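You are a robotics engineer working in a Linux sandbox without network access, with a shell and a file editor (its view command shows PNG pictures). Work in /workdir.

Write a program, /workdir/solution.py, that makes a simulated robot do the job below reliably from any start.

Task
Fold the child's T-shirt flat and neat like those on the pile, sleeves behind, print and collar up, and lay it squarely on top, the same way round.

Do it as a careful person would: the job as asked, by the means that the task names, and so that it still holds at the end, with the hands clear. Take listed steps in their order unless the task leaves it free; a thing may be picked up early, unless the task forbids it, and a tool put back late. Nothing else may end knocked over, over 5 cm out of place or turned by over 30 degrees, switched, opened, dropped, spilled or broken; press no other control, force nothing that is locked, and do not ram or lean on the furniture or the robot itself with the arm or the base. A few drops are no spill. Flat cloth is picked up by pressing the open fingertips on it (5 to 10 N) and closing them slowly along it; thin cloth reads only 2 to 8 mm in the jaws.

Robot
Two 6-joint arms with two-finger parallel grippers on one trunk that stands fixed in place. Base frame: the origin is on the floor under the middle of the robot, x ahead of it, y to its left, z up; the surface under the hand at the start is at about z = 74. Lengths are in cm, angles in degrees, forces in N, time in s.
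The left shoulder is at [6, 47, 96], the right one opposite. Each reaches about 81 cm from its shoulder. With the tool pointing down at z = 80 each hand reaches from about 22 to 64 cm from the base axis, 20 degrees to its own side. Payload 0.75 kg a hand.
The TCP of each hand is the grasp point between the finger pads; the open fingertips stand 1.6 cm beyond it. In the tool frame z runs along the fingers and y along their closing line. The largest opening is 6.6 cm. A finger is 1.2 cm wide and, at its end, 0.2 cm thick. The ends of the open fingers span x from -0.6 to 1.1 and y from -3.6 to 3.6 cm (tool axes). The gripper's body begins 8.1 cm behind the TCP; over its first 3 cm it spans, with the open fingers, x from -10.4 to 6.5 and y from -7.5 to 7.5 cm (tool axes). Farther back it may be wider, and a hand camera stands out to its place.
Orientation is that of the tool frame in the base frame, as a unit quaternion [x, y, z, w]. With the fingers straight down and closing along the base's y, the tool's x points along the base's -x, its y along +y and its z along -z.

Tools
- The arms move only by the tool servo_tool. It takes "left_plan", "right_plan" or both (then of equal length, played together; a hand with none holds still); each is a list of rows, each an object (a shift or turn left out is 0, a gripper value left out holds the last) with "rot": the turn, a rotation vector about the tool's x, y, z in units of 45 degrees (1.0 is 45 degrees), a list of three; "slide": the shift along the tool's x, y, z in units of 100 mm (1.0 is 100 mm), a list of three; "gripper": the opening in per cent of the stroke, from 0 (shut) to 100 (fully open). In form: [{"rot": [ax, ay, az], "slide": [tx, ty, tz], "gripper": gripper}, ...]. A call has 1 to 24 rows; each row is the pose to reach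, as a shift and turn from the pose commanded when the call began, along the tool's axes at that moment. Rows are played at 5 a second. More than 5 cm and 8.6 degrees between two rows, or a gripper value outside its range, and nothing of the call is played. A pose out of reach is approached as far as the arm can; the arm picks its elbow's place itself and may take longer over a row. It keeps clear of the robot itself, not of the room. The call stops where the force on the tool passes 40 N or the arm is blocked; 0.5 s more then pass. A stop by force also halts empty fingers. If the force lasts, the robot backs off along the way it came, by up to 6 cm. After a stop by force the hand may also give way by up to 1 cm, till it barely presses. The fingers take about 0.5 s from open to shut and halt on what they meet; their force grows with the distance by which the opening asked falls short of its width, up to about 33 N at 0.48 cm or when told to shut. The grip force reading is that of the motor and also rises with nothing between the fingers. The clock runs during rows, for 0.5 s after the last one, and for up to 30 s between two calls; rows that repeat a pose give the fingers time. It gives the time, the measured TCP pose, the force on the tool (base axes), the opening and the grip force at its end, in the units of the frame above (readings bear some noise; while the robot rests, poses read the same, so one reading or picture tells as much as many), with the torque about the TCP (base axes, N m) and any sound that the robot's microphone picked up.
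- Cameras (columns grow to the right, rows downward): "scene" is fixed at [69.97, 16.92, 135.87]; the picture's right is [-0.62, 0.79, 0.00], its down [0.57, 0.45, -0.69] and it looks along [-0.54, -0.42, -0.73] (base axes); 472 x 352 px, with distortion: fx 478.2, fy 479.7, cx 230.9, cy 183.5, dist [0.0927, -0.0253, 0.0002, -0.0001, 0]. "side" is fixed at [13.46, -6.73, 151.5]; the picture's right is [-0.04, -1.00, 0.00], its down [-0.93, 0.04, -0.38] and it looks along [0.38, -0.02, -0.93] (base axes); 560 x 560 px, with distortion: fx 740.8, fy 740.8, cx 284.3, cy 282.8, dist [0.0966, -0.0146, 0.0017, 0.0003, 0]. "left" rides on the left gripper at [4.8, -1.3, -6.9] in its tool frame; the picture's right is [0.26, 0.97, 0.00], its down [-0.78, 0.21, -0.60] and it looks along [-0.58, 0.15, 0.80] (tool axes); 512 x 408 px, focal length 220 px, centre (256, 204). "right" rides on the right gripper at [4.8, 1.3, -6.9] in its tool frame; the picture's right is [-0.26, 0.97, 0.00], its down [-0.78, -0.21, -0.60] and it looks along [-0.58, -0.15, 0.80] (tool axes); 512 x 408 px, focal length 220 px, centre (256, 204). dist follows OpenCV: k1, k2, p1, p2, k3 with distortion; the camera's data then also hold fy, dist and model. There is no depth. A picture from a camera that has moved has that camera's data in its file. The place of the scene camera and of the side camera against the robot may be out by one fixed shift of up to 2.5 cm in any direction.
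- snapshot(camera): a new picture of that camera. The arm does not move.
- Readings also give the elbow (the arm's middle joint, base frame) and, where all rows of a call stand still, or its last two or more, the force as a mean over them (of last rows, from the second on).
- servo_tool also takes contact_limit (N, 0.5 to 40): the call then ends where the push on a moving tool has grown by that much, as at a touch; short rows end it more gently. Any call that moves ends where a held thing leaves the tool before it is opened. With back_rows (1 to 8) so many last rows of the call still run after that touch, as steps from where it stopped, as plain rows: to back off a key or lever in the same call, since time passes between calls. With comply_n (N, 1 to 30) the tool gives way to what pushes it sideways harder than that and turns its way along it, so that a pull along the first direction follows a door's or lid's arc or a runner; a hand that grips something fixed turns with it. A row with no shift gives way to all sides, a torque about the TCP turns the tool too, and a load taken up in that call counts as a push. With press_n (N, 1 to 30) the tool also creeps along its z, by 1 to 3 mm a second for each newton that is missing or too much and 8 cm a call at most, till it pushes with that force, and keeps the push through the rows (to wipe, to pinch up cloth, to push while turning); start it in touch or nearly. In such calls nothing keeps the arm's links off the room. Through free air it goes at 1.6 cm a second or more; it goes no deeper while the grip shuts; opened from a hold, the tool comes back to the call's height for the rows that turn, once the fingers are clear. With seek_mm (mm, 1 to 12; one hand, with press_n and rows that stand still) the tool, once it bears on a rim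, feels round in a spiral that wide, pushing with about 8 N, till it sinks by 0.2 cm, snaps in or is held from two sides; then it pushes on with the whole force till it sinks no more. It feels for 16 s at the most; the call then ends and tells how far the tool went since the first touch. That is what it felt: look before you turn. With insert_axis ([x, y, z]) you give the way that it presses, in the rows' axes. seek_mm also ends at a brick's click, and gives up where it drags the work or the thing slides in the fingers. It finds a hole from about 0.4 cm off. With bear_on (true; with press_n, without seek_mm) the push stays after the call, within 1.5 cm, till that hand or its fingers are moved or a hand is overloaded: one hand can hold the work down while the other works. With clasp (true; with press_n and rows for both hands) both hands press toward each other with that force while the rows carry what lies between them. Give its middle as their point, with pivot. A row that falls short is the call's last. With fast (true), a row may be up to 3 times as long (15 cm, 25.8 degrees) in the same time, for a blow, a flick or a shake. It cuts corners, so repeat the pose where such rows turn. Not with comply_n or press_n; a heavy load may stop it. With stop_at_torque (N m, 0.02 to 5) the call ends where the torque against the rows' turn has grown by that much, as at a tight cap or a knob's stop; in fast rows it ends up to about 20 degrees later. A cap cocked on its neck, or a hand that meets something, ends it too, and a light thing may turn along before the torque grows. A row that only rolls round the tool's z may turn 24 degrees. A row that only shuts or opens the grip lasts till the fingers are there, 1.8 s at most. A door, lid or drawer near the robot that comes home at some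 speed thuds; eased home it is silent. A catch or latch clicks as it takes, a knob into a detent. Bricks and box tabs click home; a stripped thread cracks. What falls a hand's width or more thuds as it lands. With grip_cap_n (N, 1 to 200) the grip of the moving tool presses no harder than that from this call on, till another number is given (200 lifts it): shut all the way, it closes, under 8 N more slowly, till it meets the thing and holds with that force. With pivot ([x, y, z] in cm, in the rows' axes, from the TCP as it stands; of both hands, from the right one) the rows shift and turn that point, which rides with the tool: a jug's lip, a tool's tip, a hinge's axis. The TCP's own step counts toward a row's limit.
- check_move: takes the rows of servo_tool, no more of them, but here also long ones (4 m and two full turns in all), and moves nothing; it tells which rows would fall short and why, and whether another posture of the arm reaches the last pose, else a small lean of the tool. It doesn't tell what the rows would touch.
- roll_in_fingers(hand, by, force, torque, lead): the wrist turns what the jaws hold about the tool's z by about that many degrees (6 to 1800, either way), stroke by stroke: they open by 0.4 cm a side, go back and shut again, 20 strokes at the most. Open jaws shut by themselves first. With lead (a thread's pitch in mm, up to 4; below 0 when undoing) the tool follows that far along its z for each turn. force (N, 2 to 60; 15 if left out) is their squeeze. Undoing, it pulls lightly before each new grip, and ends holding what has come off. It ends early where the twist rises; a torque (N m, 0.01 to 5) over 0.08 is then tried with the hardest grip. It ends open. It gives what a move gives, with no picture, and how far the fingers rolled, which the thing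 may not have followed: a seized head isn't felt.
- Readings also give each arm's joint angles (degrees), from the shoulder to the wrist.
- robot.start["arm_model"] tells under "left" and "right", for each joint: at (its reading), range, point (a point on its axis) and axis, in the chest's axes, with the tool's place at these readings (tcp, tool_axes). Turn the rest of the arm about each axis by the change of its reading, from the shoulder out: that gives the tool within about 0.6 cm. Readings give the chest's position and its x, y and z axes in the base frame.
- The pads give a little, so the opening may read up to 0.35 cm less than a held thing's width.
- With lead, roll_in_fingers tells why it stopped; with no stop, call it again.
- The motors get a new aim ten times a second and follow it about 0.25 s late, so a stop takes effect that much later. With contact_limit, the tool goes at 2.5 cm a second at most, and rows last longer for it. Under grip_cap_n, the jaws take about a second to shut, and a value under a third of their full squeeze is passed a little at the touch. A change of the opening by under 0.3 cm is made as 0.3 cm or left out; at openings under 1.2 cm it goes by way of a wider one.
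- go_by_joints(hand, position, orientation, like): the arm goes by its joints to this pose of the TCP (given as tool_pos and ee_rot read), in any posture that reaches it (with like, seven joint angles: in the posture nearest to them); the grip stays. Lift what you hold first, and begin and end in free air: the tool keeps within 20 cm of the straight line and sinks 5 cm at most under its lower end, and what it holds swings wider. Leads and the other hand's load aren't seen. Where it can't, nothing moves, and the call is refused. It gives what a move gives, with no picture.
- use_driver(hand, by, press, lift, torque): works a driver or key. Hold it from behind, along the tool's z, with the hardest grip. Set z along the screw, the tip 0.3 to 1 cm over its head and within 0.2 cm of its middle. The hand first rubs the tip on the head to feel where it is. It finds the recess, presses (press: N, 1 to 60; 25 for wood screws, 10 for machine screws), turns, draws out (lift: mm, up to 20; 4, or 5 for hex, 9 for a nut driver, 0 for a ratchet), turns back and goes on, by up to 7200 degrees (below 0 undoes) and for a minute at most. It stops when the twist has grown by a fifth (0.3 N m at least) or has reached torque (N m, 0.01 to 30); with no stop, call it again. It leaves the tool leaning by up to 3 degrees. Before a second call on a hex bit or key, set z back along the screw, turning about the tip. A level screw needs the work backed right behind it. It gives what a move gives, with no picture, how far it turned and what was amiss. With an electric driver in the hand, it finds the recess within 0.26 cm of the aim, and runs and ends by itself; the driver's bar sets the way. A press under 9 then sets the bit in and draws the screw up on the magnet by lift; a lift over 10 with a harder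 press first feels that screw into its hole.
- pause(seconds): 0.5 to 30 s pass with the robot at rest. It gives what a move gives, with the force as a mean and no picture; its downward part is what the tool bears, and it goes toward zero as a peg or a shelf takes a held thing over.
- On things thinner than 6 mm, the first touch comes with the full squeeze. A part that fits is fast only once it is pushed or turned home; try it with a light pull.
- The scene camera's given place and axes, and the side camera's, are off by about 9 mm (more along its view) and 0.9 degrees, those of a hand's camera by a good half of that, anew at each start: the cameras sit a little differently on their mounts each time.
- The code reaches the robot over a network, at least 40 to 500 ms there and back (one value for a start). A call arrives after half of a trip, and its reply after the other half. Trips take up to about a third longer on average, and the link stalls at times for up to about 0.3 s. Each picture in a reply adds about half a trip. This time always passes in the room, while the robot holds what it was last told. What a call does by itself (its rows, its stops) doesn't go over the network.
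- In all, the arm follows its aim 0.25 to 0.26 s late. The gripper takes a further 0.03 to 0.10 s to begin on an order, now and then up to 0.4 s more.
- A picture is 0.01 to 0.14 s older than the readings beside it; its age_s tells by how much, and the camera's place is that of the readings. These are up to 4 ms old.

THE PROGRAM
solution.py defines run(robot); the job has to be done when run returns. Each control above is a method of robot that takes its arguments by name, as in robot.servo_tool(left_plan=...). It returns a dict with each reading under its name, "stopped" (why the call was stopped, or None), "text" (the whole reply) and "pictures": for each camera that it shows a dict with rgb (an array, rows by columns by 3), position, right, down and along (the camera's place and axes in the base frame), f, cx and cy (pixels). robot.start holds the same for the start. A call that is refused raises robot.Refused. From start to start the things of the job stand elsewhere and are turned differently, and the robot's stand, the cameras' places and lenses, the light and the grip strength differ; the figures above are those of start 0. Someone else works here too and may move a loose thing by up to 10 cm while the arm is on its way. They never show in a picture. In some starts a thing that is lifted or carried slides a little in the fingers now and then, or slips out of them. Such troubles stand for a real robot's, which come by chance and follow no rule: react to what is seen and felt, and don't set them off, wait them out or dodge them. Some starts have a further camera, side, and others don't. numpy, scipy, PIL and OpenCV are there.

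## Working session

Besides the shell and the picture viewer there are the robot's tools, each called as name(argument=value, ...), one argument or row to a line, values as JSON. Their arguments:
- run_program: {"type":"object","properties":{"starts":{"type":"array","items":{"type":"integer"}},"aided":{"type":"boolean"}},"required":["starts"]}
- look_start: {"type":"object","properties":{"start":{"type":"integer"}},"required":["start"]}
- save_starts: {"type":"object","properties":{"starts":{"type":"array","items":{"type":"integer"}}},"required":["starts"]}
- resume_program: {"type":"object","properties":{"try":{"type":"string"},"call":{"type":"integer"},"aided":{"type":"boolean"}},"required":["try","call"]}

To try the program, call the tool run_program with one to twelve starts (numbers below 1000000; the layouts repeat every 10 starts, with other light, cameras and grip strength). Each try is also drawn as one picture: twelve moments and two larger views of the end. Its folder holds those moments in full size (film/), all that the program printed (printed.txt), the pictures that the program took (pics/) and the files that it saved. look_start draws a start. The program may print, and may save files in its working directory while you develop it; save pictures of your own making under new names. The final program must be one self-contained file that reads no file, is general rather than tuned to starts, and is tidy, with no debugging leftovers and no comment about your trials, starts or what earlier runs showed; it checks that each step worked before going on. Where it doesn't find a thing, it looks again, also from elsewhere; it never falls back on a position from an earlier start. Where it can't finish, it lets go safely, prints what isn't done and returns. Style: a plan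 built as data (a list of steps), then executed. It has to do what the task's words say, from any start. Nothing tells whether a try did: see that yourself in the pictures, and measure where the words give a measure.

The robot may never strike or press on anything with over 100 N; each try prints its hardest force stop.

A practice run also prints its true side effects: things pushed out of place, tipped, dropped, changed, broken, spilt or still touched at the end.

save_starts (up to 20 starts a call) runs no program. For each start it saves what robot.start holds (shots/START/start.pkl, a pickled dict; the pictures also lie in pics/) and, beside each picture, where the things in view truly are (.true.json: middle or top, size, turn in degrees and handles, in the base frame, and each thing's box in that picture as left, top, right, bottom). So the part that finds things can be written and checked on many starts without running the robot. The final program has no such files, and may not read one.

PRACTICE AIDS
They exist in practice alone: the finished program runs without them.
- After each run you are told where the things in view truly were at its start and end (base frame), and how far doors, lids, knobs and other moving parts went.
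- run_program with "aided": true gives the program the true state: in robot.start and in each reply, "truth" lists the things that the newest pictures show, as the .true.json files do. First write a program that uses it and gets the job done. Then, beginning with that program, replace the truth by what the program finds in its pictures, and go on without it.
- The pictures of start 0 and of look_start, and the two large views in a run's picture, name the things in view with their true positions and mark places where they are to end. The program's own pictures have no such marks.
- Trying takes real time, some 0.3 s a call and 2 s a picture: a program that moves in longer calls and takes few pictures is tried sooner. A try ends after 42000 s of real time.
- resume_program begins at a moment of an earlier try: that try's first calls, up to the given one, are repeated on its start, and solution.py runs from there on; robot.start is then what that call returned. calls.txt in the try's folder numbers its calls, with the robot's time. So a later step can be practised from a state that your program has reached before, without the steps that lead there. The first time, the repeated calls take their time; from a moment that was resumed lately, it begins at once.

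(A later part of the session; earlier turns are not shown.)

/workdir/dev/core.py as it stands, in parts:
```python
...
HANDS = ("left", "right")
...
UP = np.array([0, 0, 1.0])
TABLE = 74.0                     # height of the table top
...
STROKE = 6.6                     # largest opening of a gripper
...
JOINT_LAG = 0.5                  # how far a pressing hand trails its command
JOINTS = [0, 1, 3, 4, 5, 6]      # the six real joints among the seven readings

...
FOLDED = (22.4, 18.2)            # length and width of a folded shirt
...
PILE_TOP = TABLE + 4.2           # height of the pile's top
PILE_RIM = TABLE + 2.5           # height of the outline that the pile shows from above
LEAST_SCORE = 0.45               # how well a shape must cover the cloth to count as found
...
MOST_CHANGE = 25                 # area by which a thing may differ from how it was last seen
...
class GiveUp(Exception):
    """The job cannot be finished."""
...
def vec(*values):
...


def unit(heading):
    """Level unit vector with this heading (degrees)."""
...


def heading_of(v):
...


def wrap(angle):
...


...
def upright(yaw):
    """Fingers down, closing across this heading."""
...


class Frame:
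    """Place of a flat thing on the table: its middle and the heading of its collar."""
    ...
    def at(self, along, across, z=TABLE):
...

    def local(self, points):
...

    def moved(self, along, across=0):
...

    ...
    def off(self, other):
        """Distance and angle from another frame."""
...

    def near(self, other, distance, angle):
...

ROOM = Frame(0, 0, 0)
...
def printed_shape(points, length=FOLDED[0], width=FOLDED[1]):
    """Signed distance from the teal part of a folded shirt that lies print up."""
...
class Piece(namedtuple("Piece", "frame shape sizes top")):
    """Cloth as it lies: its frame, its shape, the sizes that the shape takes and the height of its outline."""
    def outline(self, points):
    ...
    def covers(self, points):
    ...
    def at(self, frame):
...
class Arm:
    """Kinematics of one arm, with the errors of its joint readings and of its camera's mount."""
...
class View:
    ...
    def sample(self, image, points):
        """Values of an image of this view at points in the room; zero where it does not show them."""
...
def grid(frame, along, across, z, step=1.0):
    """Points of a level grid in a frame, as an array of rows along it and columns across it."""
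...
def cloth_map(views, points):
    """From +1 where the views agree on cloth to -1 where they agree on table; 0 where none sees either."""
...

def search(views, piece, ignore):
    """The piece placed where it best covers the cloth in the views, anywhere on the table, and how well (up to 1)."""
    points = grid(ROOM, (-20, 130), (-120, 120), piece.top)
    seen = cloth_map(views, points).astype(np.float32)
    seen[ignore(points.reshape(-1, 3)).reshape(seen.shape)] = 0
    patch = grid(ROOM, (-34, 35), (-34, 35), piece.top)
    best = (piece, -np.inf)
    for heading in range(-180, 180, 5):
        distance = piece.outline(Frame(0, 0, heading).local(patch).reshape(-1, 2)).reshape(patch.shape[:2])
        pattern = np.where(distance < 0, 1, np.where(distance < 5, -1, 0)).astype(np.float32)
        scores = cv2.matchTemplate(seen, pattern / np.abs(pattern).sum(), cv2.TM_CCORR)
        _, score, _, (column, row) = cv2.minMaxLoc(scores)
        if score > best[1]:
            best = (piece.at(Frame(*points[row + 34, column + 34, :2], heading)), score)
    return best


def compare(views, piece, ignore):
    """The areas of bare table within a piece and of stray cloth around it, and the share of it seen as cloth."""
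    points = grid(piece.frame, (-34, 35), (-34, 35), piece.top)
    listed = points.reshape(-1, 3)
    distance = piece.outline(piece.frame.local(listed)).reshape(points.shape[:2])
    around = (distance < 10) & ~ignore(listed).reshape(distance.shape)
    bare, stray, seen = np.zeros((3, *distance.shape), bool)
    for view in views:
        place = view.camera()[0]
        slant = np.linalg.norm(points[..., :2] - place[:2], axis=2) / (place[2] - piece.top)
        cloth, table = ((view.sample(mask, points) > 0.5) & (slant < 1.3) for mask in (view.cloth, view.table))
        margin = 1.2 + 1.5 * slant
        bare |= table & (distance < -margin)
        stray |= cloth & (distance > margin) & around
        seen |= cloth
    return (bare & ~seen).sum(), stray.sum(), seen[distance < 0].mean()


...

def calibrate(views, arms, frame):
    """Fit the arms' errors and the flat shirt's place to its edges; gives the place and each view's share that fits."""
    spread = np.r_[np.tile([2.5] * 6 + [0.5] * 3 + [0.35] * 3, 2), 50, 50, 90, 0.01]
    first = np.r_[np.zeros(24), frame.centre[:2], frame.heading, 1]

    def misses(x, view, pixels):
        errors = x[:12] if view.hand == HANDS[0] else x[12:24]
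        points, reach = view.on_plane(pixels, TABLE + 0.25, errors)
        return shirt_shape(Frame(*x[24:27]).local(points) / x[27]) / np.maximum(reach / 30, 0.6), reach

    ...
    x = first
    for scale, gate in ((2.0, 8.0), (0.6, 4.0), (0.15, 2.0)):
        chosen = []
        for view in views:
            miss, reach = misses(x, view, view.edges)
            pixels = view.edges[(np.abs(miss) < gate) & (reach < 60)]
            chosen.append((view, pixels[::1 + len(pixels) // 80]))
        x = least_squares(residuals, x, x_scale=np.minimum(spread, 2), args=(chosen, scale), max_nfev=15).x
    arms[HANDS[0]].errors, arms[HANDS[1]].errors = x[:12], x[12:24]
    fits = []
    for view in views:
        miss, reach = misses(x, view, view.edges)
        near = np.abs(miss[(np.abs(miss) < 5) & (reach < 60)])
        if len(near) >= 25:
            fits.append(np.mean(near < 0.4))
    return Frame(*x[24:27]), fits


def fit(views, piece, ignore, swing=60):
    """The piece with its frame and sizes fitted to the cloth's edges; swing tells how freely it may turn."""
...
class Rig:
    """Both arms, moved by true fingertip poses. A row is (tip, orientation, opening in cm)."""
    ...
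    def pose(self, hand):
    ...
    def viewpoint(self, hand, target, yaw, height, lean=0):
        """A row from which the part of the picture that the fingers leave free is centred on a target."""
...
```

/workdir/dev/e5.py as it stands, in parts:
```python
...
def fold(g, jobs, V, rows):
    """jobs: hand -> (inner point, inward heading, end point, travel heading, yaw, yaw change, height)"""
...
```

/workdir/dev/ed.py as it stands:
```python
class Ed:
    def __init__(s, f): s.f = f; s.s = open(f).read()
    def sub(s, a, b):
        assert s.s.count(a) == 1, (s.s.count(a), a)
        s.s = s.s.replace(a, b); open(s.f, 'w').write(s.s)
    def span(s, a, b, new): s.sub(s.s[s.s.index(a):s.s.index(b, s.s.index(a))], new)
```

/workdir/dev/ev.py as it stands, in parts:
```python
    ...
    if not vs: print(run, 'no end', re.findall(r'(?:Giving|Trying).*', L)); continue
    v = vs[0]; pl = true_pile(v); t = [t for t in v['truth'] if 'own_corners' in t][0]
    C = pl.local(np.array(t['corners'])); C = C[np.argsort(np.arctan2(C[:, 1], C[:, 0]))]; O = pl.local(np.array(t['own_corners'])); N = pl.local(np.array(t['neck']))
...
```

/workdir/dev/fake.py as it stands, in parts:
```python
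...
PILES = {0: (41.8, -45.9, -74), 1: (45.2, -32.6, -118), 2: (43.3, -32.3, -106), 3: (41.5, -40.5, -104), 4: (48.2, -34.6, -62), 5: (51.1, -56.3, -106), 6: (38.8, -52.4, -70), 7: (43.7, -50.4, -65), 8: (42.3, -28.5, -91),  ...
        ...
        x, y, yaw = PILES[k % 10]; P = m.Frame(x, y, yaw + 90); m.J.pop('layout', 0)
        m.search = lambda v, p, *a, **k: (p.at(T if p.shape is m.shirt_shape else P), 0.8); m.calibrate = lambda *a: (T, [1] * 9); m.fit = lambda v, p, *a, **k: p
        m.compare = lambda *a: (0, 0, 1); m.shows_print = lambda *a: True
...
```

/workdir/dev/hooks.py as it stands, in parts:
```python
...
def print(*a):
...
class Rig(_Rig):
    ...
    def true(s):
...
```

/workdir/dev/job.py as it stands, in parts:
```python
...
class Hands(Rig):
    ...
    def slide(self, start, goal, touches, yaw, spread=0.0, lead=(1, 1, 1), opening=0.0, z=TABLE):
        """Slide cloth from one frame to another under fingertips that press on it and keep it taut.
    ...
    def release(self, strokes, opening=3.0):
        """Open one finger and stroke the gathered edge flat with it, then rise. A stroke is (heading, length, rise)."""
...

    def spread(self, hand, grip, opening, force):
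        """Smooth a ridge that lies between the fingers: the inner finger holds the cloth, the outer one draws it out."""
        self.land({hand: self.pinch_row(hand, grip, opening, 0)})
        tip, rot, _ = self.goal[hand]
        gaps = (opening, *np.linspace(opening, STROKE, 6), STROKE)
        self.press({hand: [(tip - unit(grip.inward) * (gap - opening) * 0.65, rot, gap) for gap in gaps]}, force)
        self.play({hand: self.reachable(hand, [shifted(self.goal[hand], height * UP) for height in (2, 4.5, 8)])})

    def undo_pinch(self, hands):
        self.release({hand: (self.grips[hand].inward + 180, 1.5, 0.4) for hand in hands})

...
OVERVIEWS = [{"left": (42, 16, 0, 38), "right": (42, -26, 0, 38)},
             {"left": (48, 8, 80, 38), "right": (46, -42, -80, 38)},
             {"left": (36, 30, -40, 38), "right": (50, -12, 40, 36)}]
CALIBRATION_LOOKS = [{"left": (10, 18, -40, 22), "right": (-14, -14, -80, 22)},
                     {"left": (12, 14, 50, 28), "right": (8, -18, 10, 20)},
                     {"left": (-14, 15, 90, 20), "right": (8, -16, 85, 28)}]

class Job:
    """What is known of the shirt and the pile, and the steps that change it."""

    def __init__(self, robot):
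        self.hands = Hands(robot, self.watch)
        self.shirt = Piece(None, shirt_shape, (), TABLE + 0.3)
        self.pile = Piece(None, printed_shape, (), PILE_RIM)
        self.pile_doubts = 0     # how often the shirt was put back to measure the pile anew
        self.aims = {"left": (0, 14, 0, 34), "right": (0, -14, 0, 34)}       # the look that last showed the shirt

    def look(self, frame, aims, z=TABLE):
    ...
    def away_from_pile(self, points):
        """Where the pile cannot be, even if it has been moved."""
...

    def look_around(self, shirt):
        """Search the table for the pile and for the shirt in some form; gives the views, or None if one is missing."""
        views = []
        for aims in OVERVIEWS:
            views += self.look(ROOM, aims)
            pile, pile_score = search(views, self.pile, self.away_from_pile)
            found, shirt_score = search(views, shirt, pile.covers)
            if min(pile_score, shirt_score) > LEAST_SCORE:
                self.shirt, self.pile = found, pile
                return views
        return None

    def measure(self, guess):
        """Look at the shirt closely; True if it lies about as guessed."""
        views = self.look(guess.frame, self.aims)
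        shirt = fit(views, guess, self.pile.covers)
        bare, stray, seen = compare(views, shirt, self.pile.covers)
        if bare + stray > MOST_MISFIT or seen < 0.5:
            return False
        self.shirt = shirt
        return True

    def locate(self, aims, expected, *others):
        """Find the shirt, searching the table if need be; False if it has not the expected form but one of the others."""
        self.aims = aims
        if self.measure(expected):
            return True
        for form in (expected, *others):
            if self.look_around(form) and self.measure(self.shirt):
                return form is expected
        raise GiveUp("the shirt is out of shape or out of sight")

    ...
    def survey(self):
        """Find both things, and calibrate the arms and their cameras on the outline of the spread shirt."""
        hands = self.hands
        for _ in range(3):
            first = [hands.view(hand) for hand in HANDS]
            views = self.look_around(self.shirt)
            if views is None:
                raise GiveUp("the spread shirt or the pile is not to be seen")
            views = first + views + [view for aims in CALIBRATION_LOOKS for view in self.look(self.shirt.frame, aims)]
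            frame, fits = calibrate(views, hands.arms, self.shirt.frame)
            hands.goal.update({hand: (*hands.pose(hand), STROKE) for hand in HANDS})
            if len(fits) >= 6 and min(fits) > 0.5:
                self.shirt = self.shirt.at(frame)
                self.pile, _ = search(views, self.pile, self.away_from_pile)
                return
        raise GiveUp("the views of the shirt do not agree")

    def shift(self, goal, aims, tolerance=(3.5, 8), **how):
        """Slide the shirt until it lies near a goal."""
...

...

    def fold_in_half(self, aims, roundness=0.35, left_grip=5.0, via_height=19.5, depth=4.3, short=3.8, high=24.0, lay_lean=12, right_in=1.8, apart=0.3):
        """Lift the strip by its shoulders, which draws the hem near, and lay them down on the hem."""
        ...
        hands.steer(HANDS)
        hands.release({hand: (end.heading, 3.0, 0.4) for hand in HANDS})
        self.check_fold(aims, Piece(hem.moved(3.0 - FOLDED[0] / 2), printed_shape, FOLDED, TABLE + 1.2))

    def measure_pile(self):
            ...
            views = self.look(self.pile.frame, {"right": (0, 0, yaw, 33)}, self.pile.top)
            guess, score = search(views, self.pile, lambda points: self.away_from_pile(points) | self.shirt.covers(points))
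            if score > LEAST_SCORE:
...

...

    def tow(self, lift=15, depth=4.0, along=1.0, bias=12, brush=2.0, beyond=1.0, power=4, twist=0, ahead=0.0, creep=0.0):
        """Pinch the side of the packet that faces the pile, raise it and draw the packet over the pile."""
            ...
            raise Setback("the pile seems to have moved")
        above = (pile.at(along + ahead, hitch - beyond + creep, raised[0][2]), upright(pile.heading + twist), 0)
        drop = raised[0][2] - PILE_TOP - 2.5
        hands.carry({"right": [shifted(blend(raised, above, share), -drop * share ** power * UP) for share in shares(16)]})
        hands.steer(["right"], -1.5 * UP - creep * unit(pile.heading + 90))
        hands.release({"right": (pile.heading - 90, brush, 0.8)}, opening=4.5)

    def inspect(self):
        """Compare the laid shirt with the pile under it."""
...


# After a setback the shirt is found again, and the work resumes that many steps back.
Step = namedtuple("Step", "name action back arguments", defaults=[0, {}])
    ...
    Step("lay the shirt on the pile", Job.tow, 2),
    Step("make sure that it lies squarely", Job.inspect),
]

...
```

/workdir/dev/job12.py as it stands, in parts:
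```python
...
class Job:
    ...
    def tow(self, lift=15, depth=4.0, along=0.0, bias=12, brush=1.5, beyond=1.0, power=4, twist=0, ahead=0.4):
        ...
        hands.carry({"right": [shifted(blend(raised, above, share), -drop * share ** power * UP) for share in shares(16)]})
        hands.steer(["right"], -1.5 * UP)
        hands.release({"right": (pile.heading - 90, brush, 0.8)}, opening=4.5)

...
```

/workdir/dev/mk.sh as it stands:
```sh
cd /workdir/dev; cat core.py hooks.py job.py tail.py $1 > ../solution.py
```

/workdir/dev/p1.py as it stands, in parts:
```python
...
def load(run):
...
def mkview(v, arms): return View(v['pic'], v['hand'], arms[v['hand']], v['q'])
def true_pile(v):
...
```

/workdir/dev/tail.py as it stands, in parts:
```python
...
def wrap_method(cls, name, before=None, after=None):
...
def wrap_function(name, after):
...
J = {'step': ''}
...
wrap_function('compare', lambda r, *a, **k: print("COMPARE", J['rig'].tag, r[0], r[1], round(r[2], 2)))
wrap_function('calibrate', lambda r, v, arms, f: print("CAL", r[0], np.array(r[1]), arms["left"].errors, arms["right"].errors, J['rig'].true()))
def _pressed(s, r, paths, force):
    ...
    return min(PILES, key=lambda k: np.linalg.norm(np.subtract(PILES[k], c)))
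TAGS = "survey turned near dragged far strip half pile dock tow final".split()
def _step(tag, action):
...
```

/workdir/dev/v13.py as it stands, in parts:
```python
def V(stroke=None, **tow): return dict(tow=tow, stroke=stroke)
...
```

```bash
cd /workdir/dev && cat > q2.py <<'E'
from p1 import *
import itertools
from fake import PILES
D, arms = load('013_start49'); v = [v for v in D['views'] if v['tag'] == 'final look'][0]; V = mkview(v, arms)
rgb = V.rgb.astype(int); dark = (rgb.max(2) < 95) & (rgb.max(2) - rgb.min(2) < 25); dark = ndimage.binary_opening(dark, np.ones((5, 5))); dark = ndimage.binary_fill_holes(np.pad(dark, ((0, 1), (1, 1)), constant_values=True))[:-1, 1:-1]
free = ~ndimage.binary_dilation(dark, iterations=4); cv2.imwrite('/tmp/c.png', free.astype(np.uint8) * 255)
class R: start = D['start']
rig = Rig(R); arm = rig.arms['right']; res = []
for al, ac, yaw, ht in itertools.product((-4, -2, 0, 2), (-4, -2, 0), (75, 90, 105), (35, 38)):
    ms = []
    for x, y, h in PILES.values():
        P = Frame(x, y, h + 90); tip, rot, _ = rig.viewpoint('right', P.at(al, ac, PILE_TOP), P.heading + yaw, ht)
        V.camera = lambda e=None: (tip + rot @ V.mount, rot @ V.mount_axes)
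        G = grid(P, (-20, 20.1), (-20, 20.1), 79.4, 0.5); vis = V.sample(free, G) > .5; L = P.local(G)
        d = np.maximum(np.abs(L[..., 0]) - 11.4, np.abs(L[..., 1]) - 9.4); ms.append(d[~vis].min() if (~vis).any() else 9)
    res.append((min(ms), np.mean(ms), al, ac, yaw, ht))
for r in sorted(res, reverse=True)[:10]: print(np.round(r, 1))
print([np.round(r, 1) for r in res if r[2:] == (0, -2, 90, 35)])
E
python3 q2.py; for r in ../runs/013_start{42,49,55,53}; do grep stroke $r/log.txt | cut -c1-200; done; python3 - <<'E'
import json; print([t for t in json.load(open('/workdir/shots/0/pics/000_side.true.json'))['things']])
E
```

```text
[  2.6   2.6  -4.   -2.  105.   38. ]
[  2.1   2.1  -2.   -4.  105.   38. ]
[  2.1   2.1  -2.   -2.  105.   38. ]
[ 2.1  2.1 -4.  -4.  90.  38. ]
[ 2.1  2.1 -4.  -2.  90.  38. ]
[  2.1   2.1  -2.    0.  105.   38. ]
[  2.1   2.1  -4.    0.  105.   38. ]
[  1.6   1.6  -4.   -4.  105.   38. ]
[  1.1   1.1  -2.   -4.  105.   35. ]
[  1.1   1.1  -4.   -2.  105.   35. ]
[array([-2.4, -2.4,  0. , -2. , 90. , 35. ])]
LAYOUT 2 {'tow': {'along': 1.5, 'ahead': -0.3}, 'stroke': ('stroke', (-7, -5), (-2.2, -1.2), 5.0, 3)}
[121] stroke t=164.9 real=6 | r p=[ 34.8 -34.9 88. ] e=[-0.3 0.1 1.2] re=[ 0.7 -0.2 0.1] F=[0.5, 0.0, 4.7] w=5.18 g=0.1
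[123] stroke t=166.0 real=3 | r p=[ 35. -34.8 83.1] e=[-0.2 0.2 1.3] re=[ 0.8 -0.3 -0. ] F=[1.6, 1.5, 4.8] w=5.18 g=0.0
[124] stroke t=167.5 real=37 | r p=[ 35.2 -34.8 80. ] e=[ 0. 0.1 -0.1] re=[ 1. -0.4 0.1] F=[2.5, -0.3, 4.2] w=4.9 g=0.2
[125] stroke t=170.1 real=170 press | r p=[ 33.4 -35.3 78.8] e=[ 0.7 0.2 -1. ] re=[ 1.2 -1. 0. ] F=[10.5, 3.0, 4.2] w=4.9 g=1.0
[126] stroke t=171.2 real=50 | r p=[ 31.8 -35.6 87.1] e=[-0.8 -0.1 -0.7] re=[ 0.4 0.7 -0.1] F=[0.2, 0.2, -6.6] w=4.9 g=0.0
LAYOUT 9 {'tow': {'depth': 3.0}, 'stroke': ('stroke', (-7, -5), (-2.2, -1.2), 5.0, 3)}
[121] stroke t=223.6 real=7 | r p=[ 33. -41.6 87.4] e=[-1.1 0.2 0.6] re=[ 0.9 -0.3 0.2] F=[0.6, 1.1, 4.9] w=5.01 g=0.1
[123] stroke t=225.6 real=3 | r p=[ 33.1 -41.6 82.3] e=[-1. 0.1 0.5] re=[ 0.8 -0.5 -0.3] F=[1.0, -1.3, 4.1] w=5.01 g=0.1
[124] stroke t=226.9 real=14 | r p=[ 33.6 -41.6 79.8] e=[-0.5 0.1 -0.3] re=[ 0.6 0.1 -0.4] F=[-6.4, -1.6, 3.7] w=5.01 g=0.2
[125] stroke t=229.9 real=78 press | r p=[ 32.8 -42.9 78.7] e=[ 0.4 0.6 -1.1] re=[ 1. -0.9 0.3] F=[10.0, 3.6, 3.7] w=5.03 g=0.0
[126] stroke t=231.4 real=36 | r p=[ 30.7 -43.5 87.2] e=[-1.6 0.1 -0.6] re=[0.9 0.7 0. ] F=[0.7, 1.0, -6.7] w=5.01 g=0.0
LAYOUT 5 {'tow': {'power': 3, 'beyond': 1.3}, 'stroke': ('stroke', (-7, -5), (-2.2, -1.2), 5.0, 3)}
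[125] stroke t=220.4 real=7 | r p=[ 43. -58.8 87.4] e=[-0.4 -0.2 0.6] re=[ 0.6 -0.2 0.6] F=[5.5, -2.0, 2.7] w=4.99 g=0.0
[127] stroke t=222.2 real=3 | r p=[ 43.1 -58.9 82.8] e=[-0.3 -0.3 1. ] re=[ 0.4 -0.7 0.2] F=[2.4, -1.1, 3.7] w=4.99 g=0.0
[128] stroke t=223.4 real=18 | r p=[ 43.4 -58.7 80.2] e=[ 0. -0. 0.1] re=[ 0.4 -0.8 0.1] F=[2.1, -1.7, 4.6] w=4.99 g=0.1
[129] stroke t=226.3 real=91 press | r p=[ 41.5 -58.8 78.7] e=[ 0.5 0.3 -1.1] re=[ 0.1 -1. 0.6] F=[12.2, -2.4, 3.0] w=5.01 g=0.3
[130] stroke t=227.7 real=38 | r p=[ 39.9 -59.1 87.1] e=[-1. 0. -0.7] re=[1. 0.7 0.2] F=[0.8, 0.8, -6.6] w=4.99 g=0.1
LAYOUT 3 {'tow': {'brush': 3.2}, 'stroke': ('spread', (-3.4, -1.2), 45, 4.2, 3)}
[124] stroke t=174.5 real=13 | r p=[ 35.9 -41.4 87.8] e=[-0.3 -0. 0.8] re=[0.9 0.1 0.2] F=[1.3, -0.7, 4.8] w=4.29 g=0.0
[126] stroke t=175.6 real=3 | r p=[ 35.9 -41.4 82.9] e=[-0.2 0. 0.9] re=[0.8 0.1 0.1] F=[2.4, -0.3, 5.4] w=4.29 g=0.0
[127] stroke t=177.1 real=43 | r p=[ 36.2 -41.3 80.2] e=[ 0.1 0.1 -0.1] re=[1. 0.1 0.2] F=[2.9, 0.1, 5.1] w=4.1 g=0.1
[128] stroke t=179.7 real=119 press | r p=[ 35.2 -41.9 79.2] e=[ 0.5 0.3 -1.1] re=[ 1. -0.6 0.2] F=[8.4, 3.0, 5.2] w=6.55 g=0.1
[129] stroke t=180.8 real=47 | r p=[ 34.2 -42.1 87.6] e=[-0.6 0.1 -0.7] re=[0.9 1.1 0.1] F=[-0.3, 0.4, -6.8] w=6.59 g=0.1
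[{'name': 'teal class t-shirt', 'centre': [42.6, -0.9, 74.2], 'corners': [[19.0, 15.1, 74.2], [20.0, -18.2, 74.2], [54.8, -25.8, 74.3], [53.3, 24.7, 74.3]], 'top_z': 75.0, 'own_corners': [[20.0, -18.2, 74.2], [19.0, 15.1, 74.2], [53.3, 24.7, 74.3], [54.8, -25.8, 74.3]], 'lies_open': 1.0, 'neck': [62.9, -0.3, 74.2], 'box': [14, 143, 434, 545]}, {'name': 'folded class t-shirt', 'centre': [41.8, -45.9, 77.1], 'size': [18.9, 22.9, 2.1], 'yaw': -74.0, 'tilt': 0, 'foot_top_z': [76.1, 78.2], 'box': [521, 231, 569, 342]}, {'name': 'folded class t-shirt', 'centre': [42.8, -44.7, 75.0], 'size': [18.9, 22.9, 2.1], 'yaw': -77.0, 'tilt': 0, 'foot_top_z': [73.8, 76.2], 'box': [509, 251, 569, 381]}]
```

```bash
cd /workdir/dev && cp core.py core13.py && cp job.py job13.py && python3 - <<'E'
from ed import Ed
c = Ed('core.py')
c.span('def search(', 'def compare(', '''def search(views, piece, ignore):
    """The piece placed where it best covers the cloth in the views, anywhere on the table, and how well (up to 1).

    What contradicts a place weighs far more than what is not seen of it. A piece with a frame is not turned round.
    """
    points = grid(ROOM, (-20, 130), (-120, 120), piece.top)
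    seen = cloth_map(views, points).astype(np.float32)
    seen[ignore(points.reshape(-1, 3)).reshape(seen.shape)] = 0
    patch = grid(ROOM, (-34, 35), (-34, 35), piece.top)
    places = []
    for heading in np.arange(-180, 180, 5) if piece.frame is None else piece.frame.heading + np.arange(-90, 91, 5):
        distance = piece.outline(Frame(0, 0, heading).local(patch).reshape(-1, 2)).reshape(patch.shape[:2])
        pattern = np.where(distance < 0, 1, np.where(distance < 5, -1, 0)).astype(np.float32)
        pattern /= np.abs(pattern).sum()
        scores = cv2.matchTemplate(seen, pattern, cv2.TM_CCORR)
        contradicted = cv2.matchTemplate(np.abs(seen), np.abs(pattern), cv2.TM_CCORR) - scores
        _, merit, _, (column, row) = cv2.minMaxLoc(scores - 2 * contradicted)
        places.append((merit, scores[row, column], Frame(*points[row + 34, column + 34, :2], wrap(heading))))
    _, score, frame = max(places, key=lambda place: place[0])
    return piece.at(frame), score


''')
c.sub('''def calibrate(views, arms, frame):
    """Fit the arms' errors and the flat shirt's place to its edges; gives the place and each view's share that fits."""''',
'''def calibrate(views, frame):
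    """The arms' errors and the spread shirt's place, fitted to its edges, and the share of each view that fits."""''')
c.sub('''    arms[HANDS[0]].errors, arms[HANDS[1]].errors = x[:12], x[12:24]
''', '')
c.sub('    return Frame(*x[24:27]), fits', '    return dict(zip(HANDS, (x[:12], x[12:24]))), Frame(*x[24:27]), fits')

j = Ed('job.py')
j.span('    def spread(', '    def undo_pinch(', '')
j.span('    def look_around(', '    def measure(self', '''    def look_around(self, shirt):
        """Search the table for the pile and for the shirt in some form; gives the shirt, or None, and the views."""
        views = self.look(ROOM, OVERVIEWS[0])
        for aims in OVERVIEWS[1:]:
            views += self.look(ROOM, aims)
            pile, pile_score = search(views, self.pile.at(None), self.away_from_pile)
            found, shirt_score = search(views, shirt, pile.covers)
            if min(pile_score, shirt_score) > LEAST_SCORE:
                self.pile = pile
                return found, views
        return None, views

''')
j.sub('''            if self.look_around(form) and self.measure(self.shirt):
''', '''            found, _ = self.look_around(form)
            if found and self.measure(found):
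''')
j.span('''            views = self.look_around(self.shirt)
''', '    def shift(', '''            shirt, views = self.look_around(self.shirt)
            if shirt is None:
                continue
            views += first + [view for aims in CALIBRATION_LOOKS for view in self.look(shirt.frame, aims)]
            errors, frame, fits = calibrate(views, shirt.frame)
            if len(fits) >= 6 and min(fits) > 0.5:
                for hand, arm in hands.arms.items():
                    arm.errors = errors[hand]
                    hands.goal[hand] = (*hands.pose(hand), STROKE)
                self.shirt = shirt.at(frame)
                self.pile, _ = search(views, self.pile.at(None), self.away_from_pile)
                return
        raise GiveUp("the spread shirt and the pile cannot be made out")

''')
j.sub('guess, score = search(views, self.pile, lambda points: self.away_from_pile(points) | self.shirt.covers(points))',
      '''guess, score = search(views, self.pile.at(None),
                                  lambda points: self.away_from_pile(points) | self.shirt.covers(points))''')
j.sub("left_grip=5.0, via_height=19.5, depth=4.3, short=3.8,", "left_grip=5.2, via_height=19.5, depth=3.9, short=3.4,")
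j.sub("hands.release({hand: (end.heading, 3.0, 0.4) for hand in HANDS})", "hands.release({hand: (end.heading, 4.0, 0.4) for hand in HANDS})")
j.sub("along=1.0, bias=12, brush=2.0, beyond=1.0, power=4, twist=0, ahead=0.0, creep=0.0):", "along=0.35, bias=12, brush=1.8, beyond=1.0, power=4, ahead=0.2):")
j.sub("hitch - beyond + creep, raised[0][2]), upright(pile.heading + twist), 0)", "hitch - beyond, raised[0][2]), upright(pile.heading), 0)")
j.sub("-1.5 * UP - creep * unit(pile.heading + 90))", "-1.5 * UP)")
j.span('    def inspect(', '# After a setback', '''    def measure_laid(self):
        """Look at the shirt on the pile; gives how far each of its corners has to go out to reach the pile's."""
        pile = self.pile.frame
        views = self.look(pile, {"right": (-3, -2, pile.heading + 105, 38)}, PILE_TOP)
        self.shirt = fit(views, Piece(pile, printed_shape, FOLDED, PILE_TOP + 1.2), nowhere)
        bare, stray, seen = compare(views, self.shirt, nowhere)
        if bare + stray > MOST_CHANGE or seen < 0.5 or not self.shirt.frame.near(pile, 6, 25):
            raise GiveUp("the shirt does not lie folded on the pile")
        reached = pile.local([self.shirt.frame.at(*point) for point in CORNERS * FOLDED / 2])
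        return np.maximum(0, np.divide(FOLDED, 2) - reached * CORNERS)

    def stroke(self, corner, length):
        """Stroke a corner of the laid shirt outward, along and across it; the rest follows once it is taut."""
        start = Frame(*self.shirt.frame.at(*(CORNERS[corner] * (5.8, 4.5) - (1.2, 0)))[:2], self.pile.frame.heading)
        way = CORNERS[corner] * length * (1 + STROKE_LAG / np.linalg.norm(length))
        self.hands.slide(start, start.moved(*way), {"right": (0, 0)}, yaw=0, opening=4.0, z=PILE_TOP + 1.2)

    def smooth(self):
        """Stroke out the ridge that towing raises between the pinch and the fold."""
        self.stroke(0, np.maximum(self.measure_laid()[0], (1.0, 0.5)))

    def square_up(self):
        """Stroke the corner that falls shortest of the pile's outward, until all of them are near."""
        for _ in range(4):
            short = self.measure_laid()
            if short.max() < 1.1:
                break
            self.stroke(short.max(1).argmax(), short[short.max(1).argmax()])
        else:
            short = self.measure_laid()
        if short.max() > 2.3 or np.abs(np.subtract(self.shirt.sizes, FOLDED)).max() > 3:
            raise GiveUp("the shirt does not lie squarely on the pile")


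''')
j.sub('''    Step("make sure that it lies squarely", Job.inspect),
''', '''    Step("smooth it", Job.smooth),
    Step("square it up", Job.square_up),
''')
j.sub('''

class Job:''', '''
CORNERS = vec((-1, -1), (-1, 1), (1, -1), (1, 1))        # of a folded shirt: right and left of its fold, then of its collar


class Job:''')
c.sub('''JOINTS = [''', '''STROKE_LAG = 1.3                 # how far a hand goes before the cloth under it follows
JOINTS = [''')
h = Ed('hooks.py')
t = Ed('tail.py')
t.sub('''wrap_function('calibrate', lambda r, v, arms, f: print("CAL", r[0], np.array(r[1]), arms["left"].errors, arms["right"].errors, J['rig'].true()))''',
      '''wrap_function('calibrate', lambda r, v, f: print("CAL", r[1], np.array(r[2]), r[0], J['rig'].true()))
wrap_method(Job, 'measure_laid', after=lambda s, r: print("SHORT", r.tolist() and np.round(r, 1).tolist()))
wrap_method(Job, 'stroke', before=lambda s, c, l: print("STROKE", c, l))''')
t.sub('dock tow final"', 'dock tow smooth final"')
f = Ed('fake.py'); f.sub("m.calibrate = lambda *a: (T, [1] * 9)", "m.calibrate = lambda *a: ({h: np.zeros(12) for h in m.HANDS}, T, [1] * 9)")
E
sed -n '/def watch/,/def survey/p' job.py
```

```text
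    def watch(self, views):
        """True if the views show the shirt where it was; else it is found again, and a setback raised if it has moved."""
        frame = self.shirt.frame
        bare, stray, _ = compare(views, self.shirt, self.pile.covers)
        if bare + stray < MOST_CHANGE and fit(views, self.shirt.rigid(), self.pile.covers, swing=1).frame.near(frame, 1.5, 5):
            return True
        self.find_again()
        if not self.shirt.frame.near(frame, 1.0, 4):
            raise Setback("the shirt has moved")
        return False

    def survey(self):
```

```bash
cd /workdir/dev && sed -i 's/opening=4.0, z=PILE_TOP + 1.2)/opening=4.0, z=PILE_TOP + 0.8)/' job.py && sed -i 's/v = vs\[0\]; pl/v = vs[-1]; pl/' ev.py && cat > v14.py <<'E'
VAR = {k: dict(half=dict(left_grip=4.0)) for k in (1, 2, 3, 5, 8)}
wrap_function('shows_print', lambda r, *a: print("PRINT", r))
def extra(job): pass
E
sh mk.sh v14.py && timeout 550 python3 fake.py 0 1 2 3 4 5 6 7 8 9 2>&1 | tail -50; cat > s3.py <<'E'
from p1 import *
import glob, os, time
from cal1 import frame as tframe
for run in sorted(os.path.basename(p) for p in glob.glob('../runs/013_*')):
    D, _ = load(run); arms = {h: Arm(D['start'], h) for h in HANDS}
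    use = [mkview(v, arms) for v in D['views'][2:4]]; hem, u, v = tframe(D['start']['truth']); t = time.time()
    pile, ps = search(use, Piece(None, printed_shape, (), PILE_RIM), nowhere); s, sc = search(use, Piece(None, shirt_shape, (), TABLE + .3), pile.covers); tp = true_pile(D['views'][3])
    print(run, pile.frame.off(tp), round(ps, 2), s.frame.off(Frame(*(hem + 22.5 * u), heading_of(u))), round(sc, 2), round(time.time() - t, 1))
E
python3 s3.py
```

```text
start 0
  time 175 ['The shirt lies folded on the pile.\n']
start 1
  time 175 ['The shirt lies folded on the pile.\n']
start 2
  time 174 ['The shirt lies folded on the pile.\n']
start 3
  time 174 ['The shirt lies folded on the pile.\n']
start 4
  time 175 ['The shirt lies folded on the pile.\n']
start 5
  time 177 ['The shirt lies folded on the pile.\n']
start 6
  time 177 ['The shirt lies folded on the pile.\n']
start 7
  time 177 ['The shirt lies folded on the pile.\n']
start 8
  time 175 ['The shirt lies folded on the pile.\n']
start 9
  time 176 ['The shirt lies folded on the pile.\n']
013_start42 (np.float64(1.33416640641263), np.float64(4.0)) 0.78 (np.float64(2.5975908240548087), np.float64(1.6455923017201712)) 0.68 1.5
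013_start43 (np.float64(1.5811388300841898), np.float64(1.0)) 0.84 (np.float64(4.627941844302546), np.float64(3.55401294921586)) 0.55 1.4
013_start44 (np.float64(0.6324555320336781), np.float64(2.0)) 0.85 (np.float64(2.546496745990866), np.float64(4.132548952339874)) 0.65 1.5
013_start46 (np.float64(0.6324555320336781), np.float64(0.0)) 0.7 (np.float64(0.45686107630075967), np.float64(2.9497140292557447)) 0.61 1.4
013_start47 (np.float64(2.06155281280883), np.float64(5.0)) 0.68 (np.float64(1.2879753996367258), np.float64(1.2359651350942897)) 0.57 1.4
013_start48 (np.float64(0.860232526704265), np.float64(4.0)) 0.71 (np.float64(1.0995920366098917), np.float64(8.886906413796595)) 0.66 1.5
013_start49 (np.float64(2.2022715545545255), np.float64(2.0)) 0.65 (np.float64(1.808743162597236), np.float64(4.04173701307181)) 0.57 1.3
013_start50 (np.float64(3.2280024783137957), np.float64(1.0)) 0.66 (np.float64(2.30185317270095), np.float64(1.7108348316044726)) 0.56 1.3
013_start53 (np.float64(1.5811388300841898), np.float64(1.0)) 0.82 (np.float64(4.627941844302546), np.float64(3.55401294921586)) 0.57 1.5
013_start55 (np.float64(0.7071067811865505), np.float64(96.0)) 0.6 (np.float64(2.1318839409651917), np.float64(5.338712709248682)) 0.58 1.6
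013_start60 (np.float64(2.284731931759173), np.float64(1.0)) 0.73 (np.float64(1.5094596649932381), np.float64(6.710834831604473)) 0.59 1.5
013_start61 (np.float64(0.8944271909999126), np.float64(3.0)) 0.8 (np.float64(1.8435024444515644), np.float64(0.9582629869281902)) 0.62 1.4
```

```bash
cd /workdir/dev && cat > s4.py <<'E'
from p1 import *
import glob, os, time
patch = grid(ROOM, (-34, 35), (-34, 35), PILE_RIM); H = np.arange(-180, 180, 5); pats = []
for h in H:
    d = printed_shape(Frame(0, 0, h).local(patch).reshape(-1, 2)).reshape(patch.shape[:2]); p = np.where(d < 0, 1, np.where(d < 5, -1, 0)).astype(np.float32); pats.append(p / np.abs(p).sum())
for run in sorted(os.path.basename(p) for p in glob.glob('../runs/01[1-3]_*')):
    D, arms = load(run); vs = [v for v in D['views'] if v['tag'] == 'pile look']
    if not vs: continue
    tp = true_pile(vs[0]); m = [k for k in D['marks'] if k['tag'] == 'half look'][-1]; shirt = Piece(Frame(*m['frame']), printed_shape, m['sizes'], 75)
    P = grid(ROOM, (-20, 130), (-120, 120), PILE_RIM); m = cloth_map([mkview(vs[0], arms)], P).astype(np.float32); L = P.reshape(-1, 3)
    m[(shirt.covers(L) | (np.linalg.norm(tp.local(L), axis=1) > 25)).reshape(m.shape)] = 0
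    A = [cv2.matchTemplate(m, p, cv2.TM_CCORR) for p in pats]; B = [cv2.matchTemplate(np.abs(m), np.abs(p), cv2.TM_CCORR) for p in pats]; row = []
    for b in (0, 0.67):
        s = np.array([((a - b * c) / (1 - b)).max() for a, c in zip(A, B)]); ok = np.abs(wrap(H - tp.heading)) < 25
        row += [s[ok].max(), s[ok].max() - s[~ok].max(), wrap(H[~ok][s[~ok].argmax()] - tp.heading)]
    print(run, np.round(row, 2))
E
python3 s4.py
```

```text
011_start20 [ 7.20e-01  1.40e-01 -1.76e+02  6.00e-01  4.10e-01 -1.76e+02]
011_start21 [  0.75   0.19 178.     0.69   0.56 113.  ]
011_start22 [  0.76   0.19 176.     0.67   0.51 101.  ]
011_start23 [7.50e-01 1.40e-01 1.79e+02 6.20e-01 4.00e-01 1.79e+02]
011_start24 [ 7.70e-01  1.60e-01 -1.78e+02  7.00e-01  4.70e-01 -1.78e+02]
011_start25 [7.50e-01 1.60e-01 1.76e+02 6.10e-01 4.50e-01 1.76e+02]
011_start26 [   0.79    0.19 -180.      0.73    0.55 -180.  ]
011_start27 [ 7.1e-01  1.2e-01 -1.8e+02  6.3e-01  4.0e-01 -1.8e+02]
011_start28 [ 7.20e-01  1.40e-01 -1.79e+02  6.00e-01  4.30e-01 -1.79e+02]
011_start29 [ 7.40e-01  1.60e-01 -1.78e+02  6.70e-01  4.50e-01 -1.78e+02]
011_start31 [  0.75   0.2  178.     0.68   0.55  28.  ]
011_start35 [ 6.80e-01  1.40e-01 -1.79e+02  5.30e-01  3.70e-01 -1.79e+02]
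012_start30 [   0.78    0.18 -176.      0.73    0.56 -176.  ]
012_start32 [   0.78    0.18 -179.      0.69    0.52 -179.  ]
012_start33 [8.00e-01 1.70e-01 1.79e+02 7.00e-01 5.00e-01 1.79e+02]
012_start34 [ 7.60e-01  1.60e-01 -1.78e+02  7.00e-01  4.70e-01 -1.78e+02]
012_start36 [ 7.3e-01  1.7e-01 -1.8e+02  6.7e-01  4.9e-01 -1.8e+02]
012_start37 [   0.78    0.19 -180.      0.73    0.54 -180.  ]
012_start38 [ 0.72  0.17 26.    0.66  0.51 86.  ]
012_start39 [ 7.40e-01  1.70e-01 -1.78e+02  6.50e-01  4.90e-01  1.57e+02]
012_start40 [ 7.40e-01  1.30e-01 -1.76e+02  6.40e-01  3.70e-01 -1.76e+02]
012_start41 [  0.8    0.2  178.     0.7    0.56 113.  ]
012_start45 [ 7.10e-01  1.40e-01 -1.79e+02  5.80e-01  4.00e-01 -1.79e+02]
012_start51 [  0.77   0.21 -27.     0.7    0.55 113.  ]
013_start42 [ 7.60e-01  1.60e-01 -1.79e+02  6.50e-01  4.70e-01 -1.79e+02]
013_start43 [7.30e-01 1.50e-01 1.79e+02 6.20e-01 4.40e-01 1.79e+02]
013_start44 [ 7.90e-01  1.70e-01 -1.78e+02  7.00e-01  4.90e-01 -1.78e+02]
013_start46 [   0.77    0.18 -180.      0.7     0.57 -180.  ]
013_start47 [ 0.76  0.18 25.    0.7   0.54 25.  ]
013_start48 [  0.66   0.13  26.     0.57   0.42 -94.  ]
013_start49 [ 7.10e-01  1.30e-01 -1.78e+02  6.30e-01  4.00e-01 -1.78e+02]
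013_start53 [7.20e-01 1.60e-01 1.79e+02 6.10e-01 4.70e-01 1.79e+02]
013_start55 [ 7.10e-01  1.50e-01  1.76e+02  5.70e-01  4.50e-01 -7.90e+01]
013_start60 [ 7.40e-01  1.20e-01 -1.76e+02  5.80e-01  3.30e-01 -1.76e+02]
013_start61 [  0.77   0.18 178.     0.7    0.54 178.  ]
```

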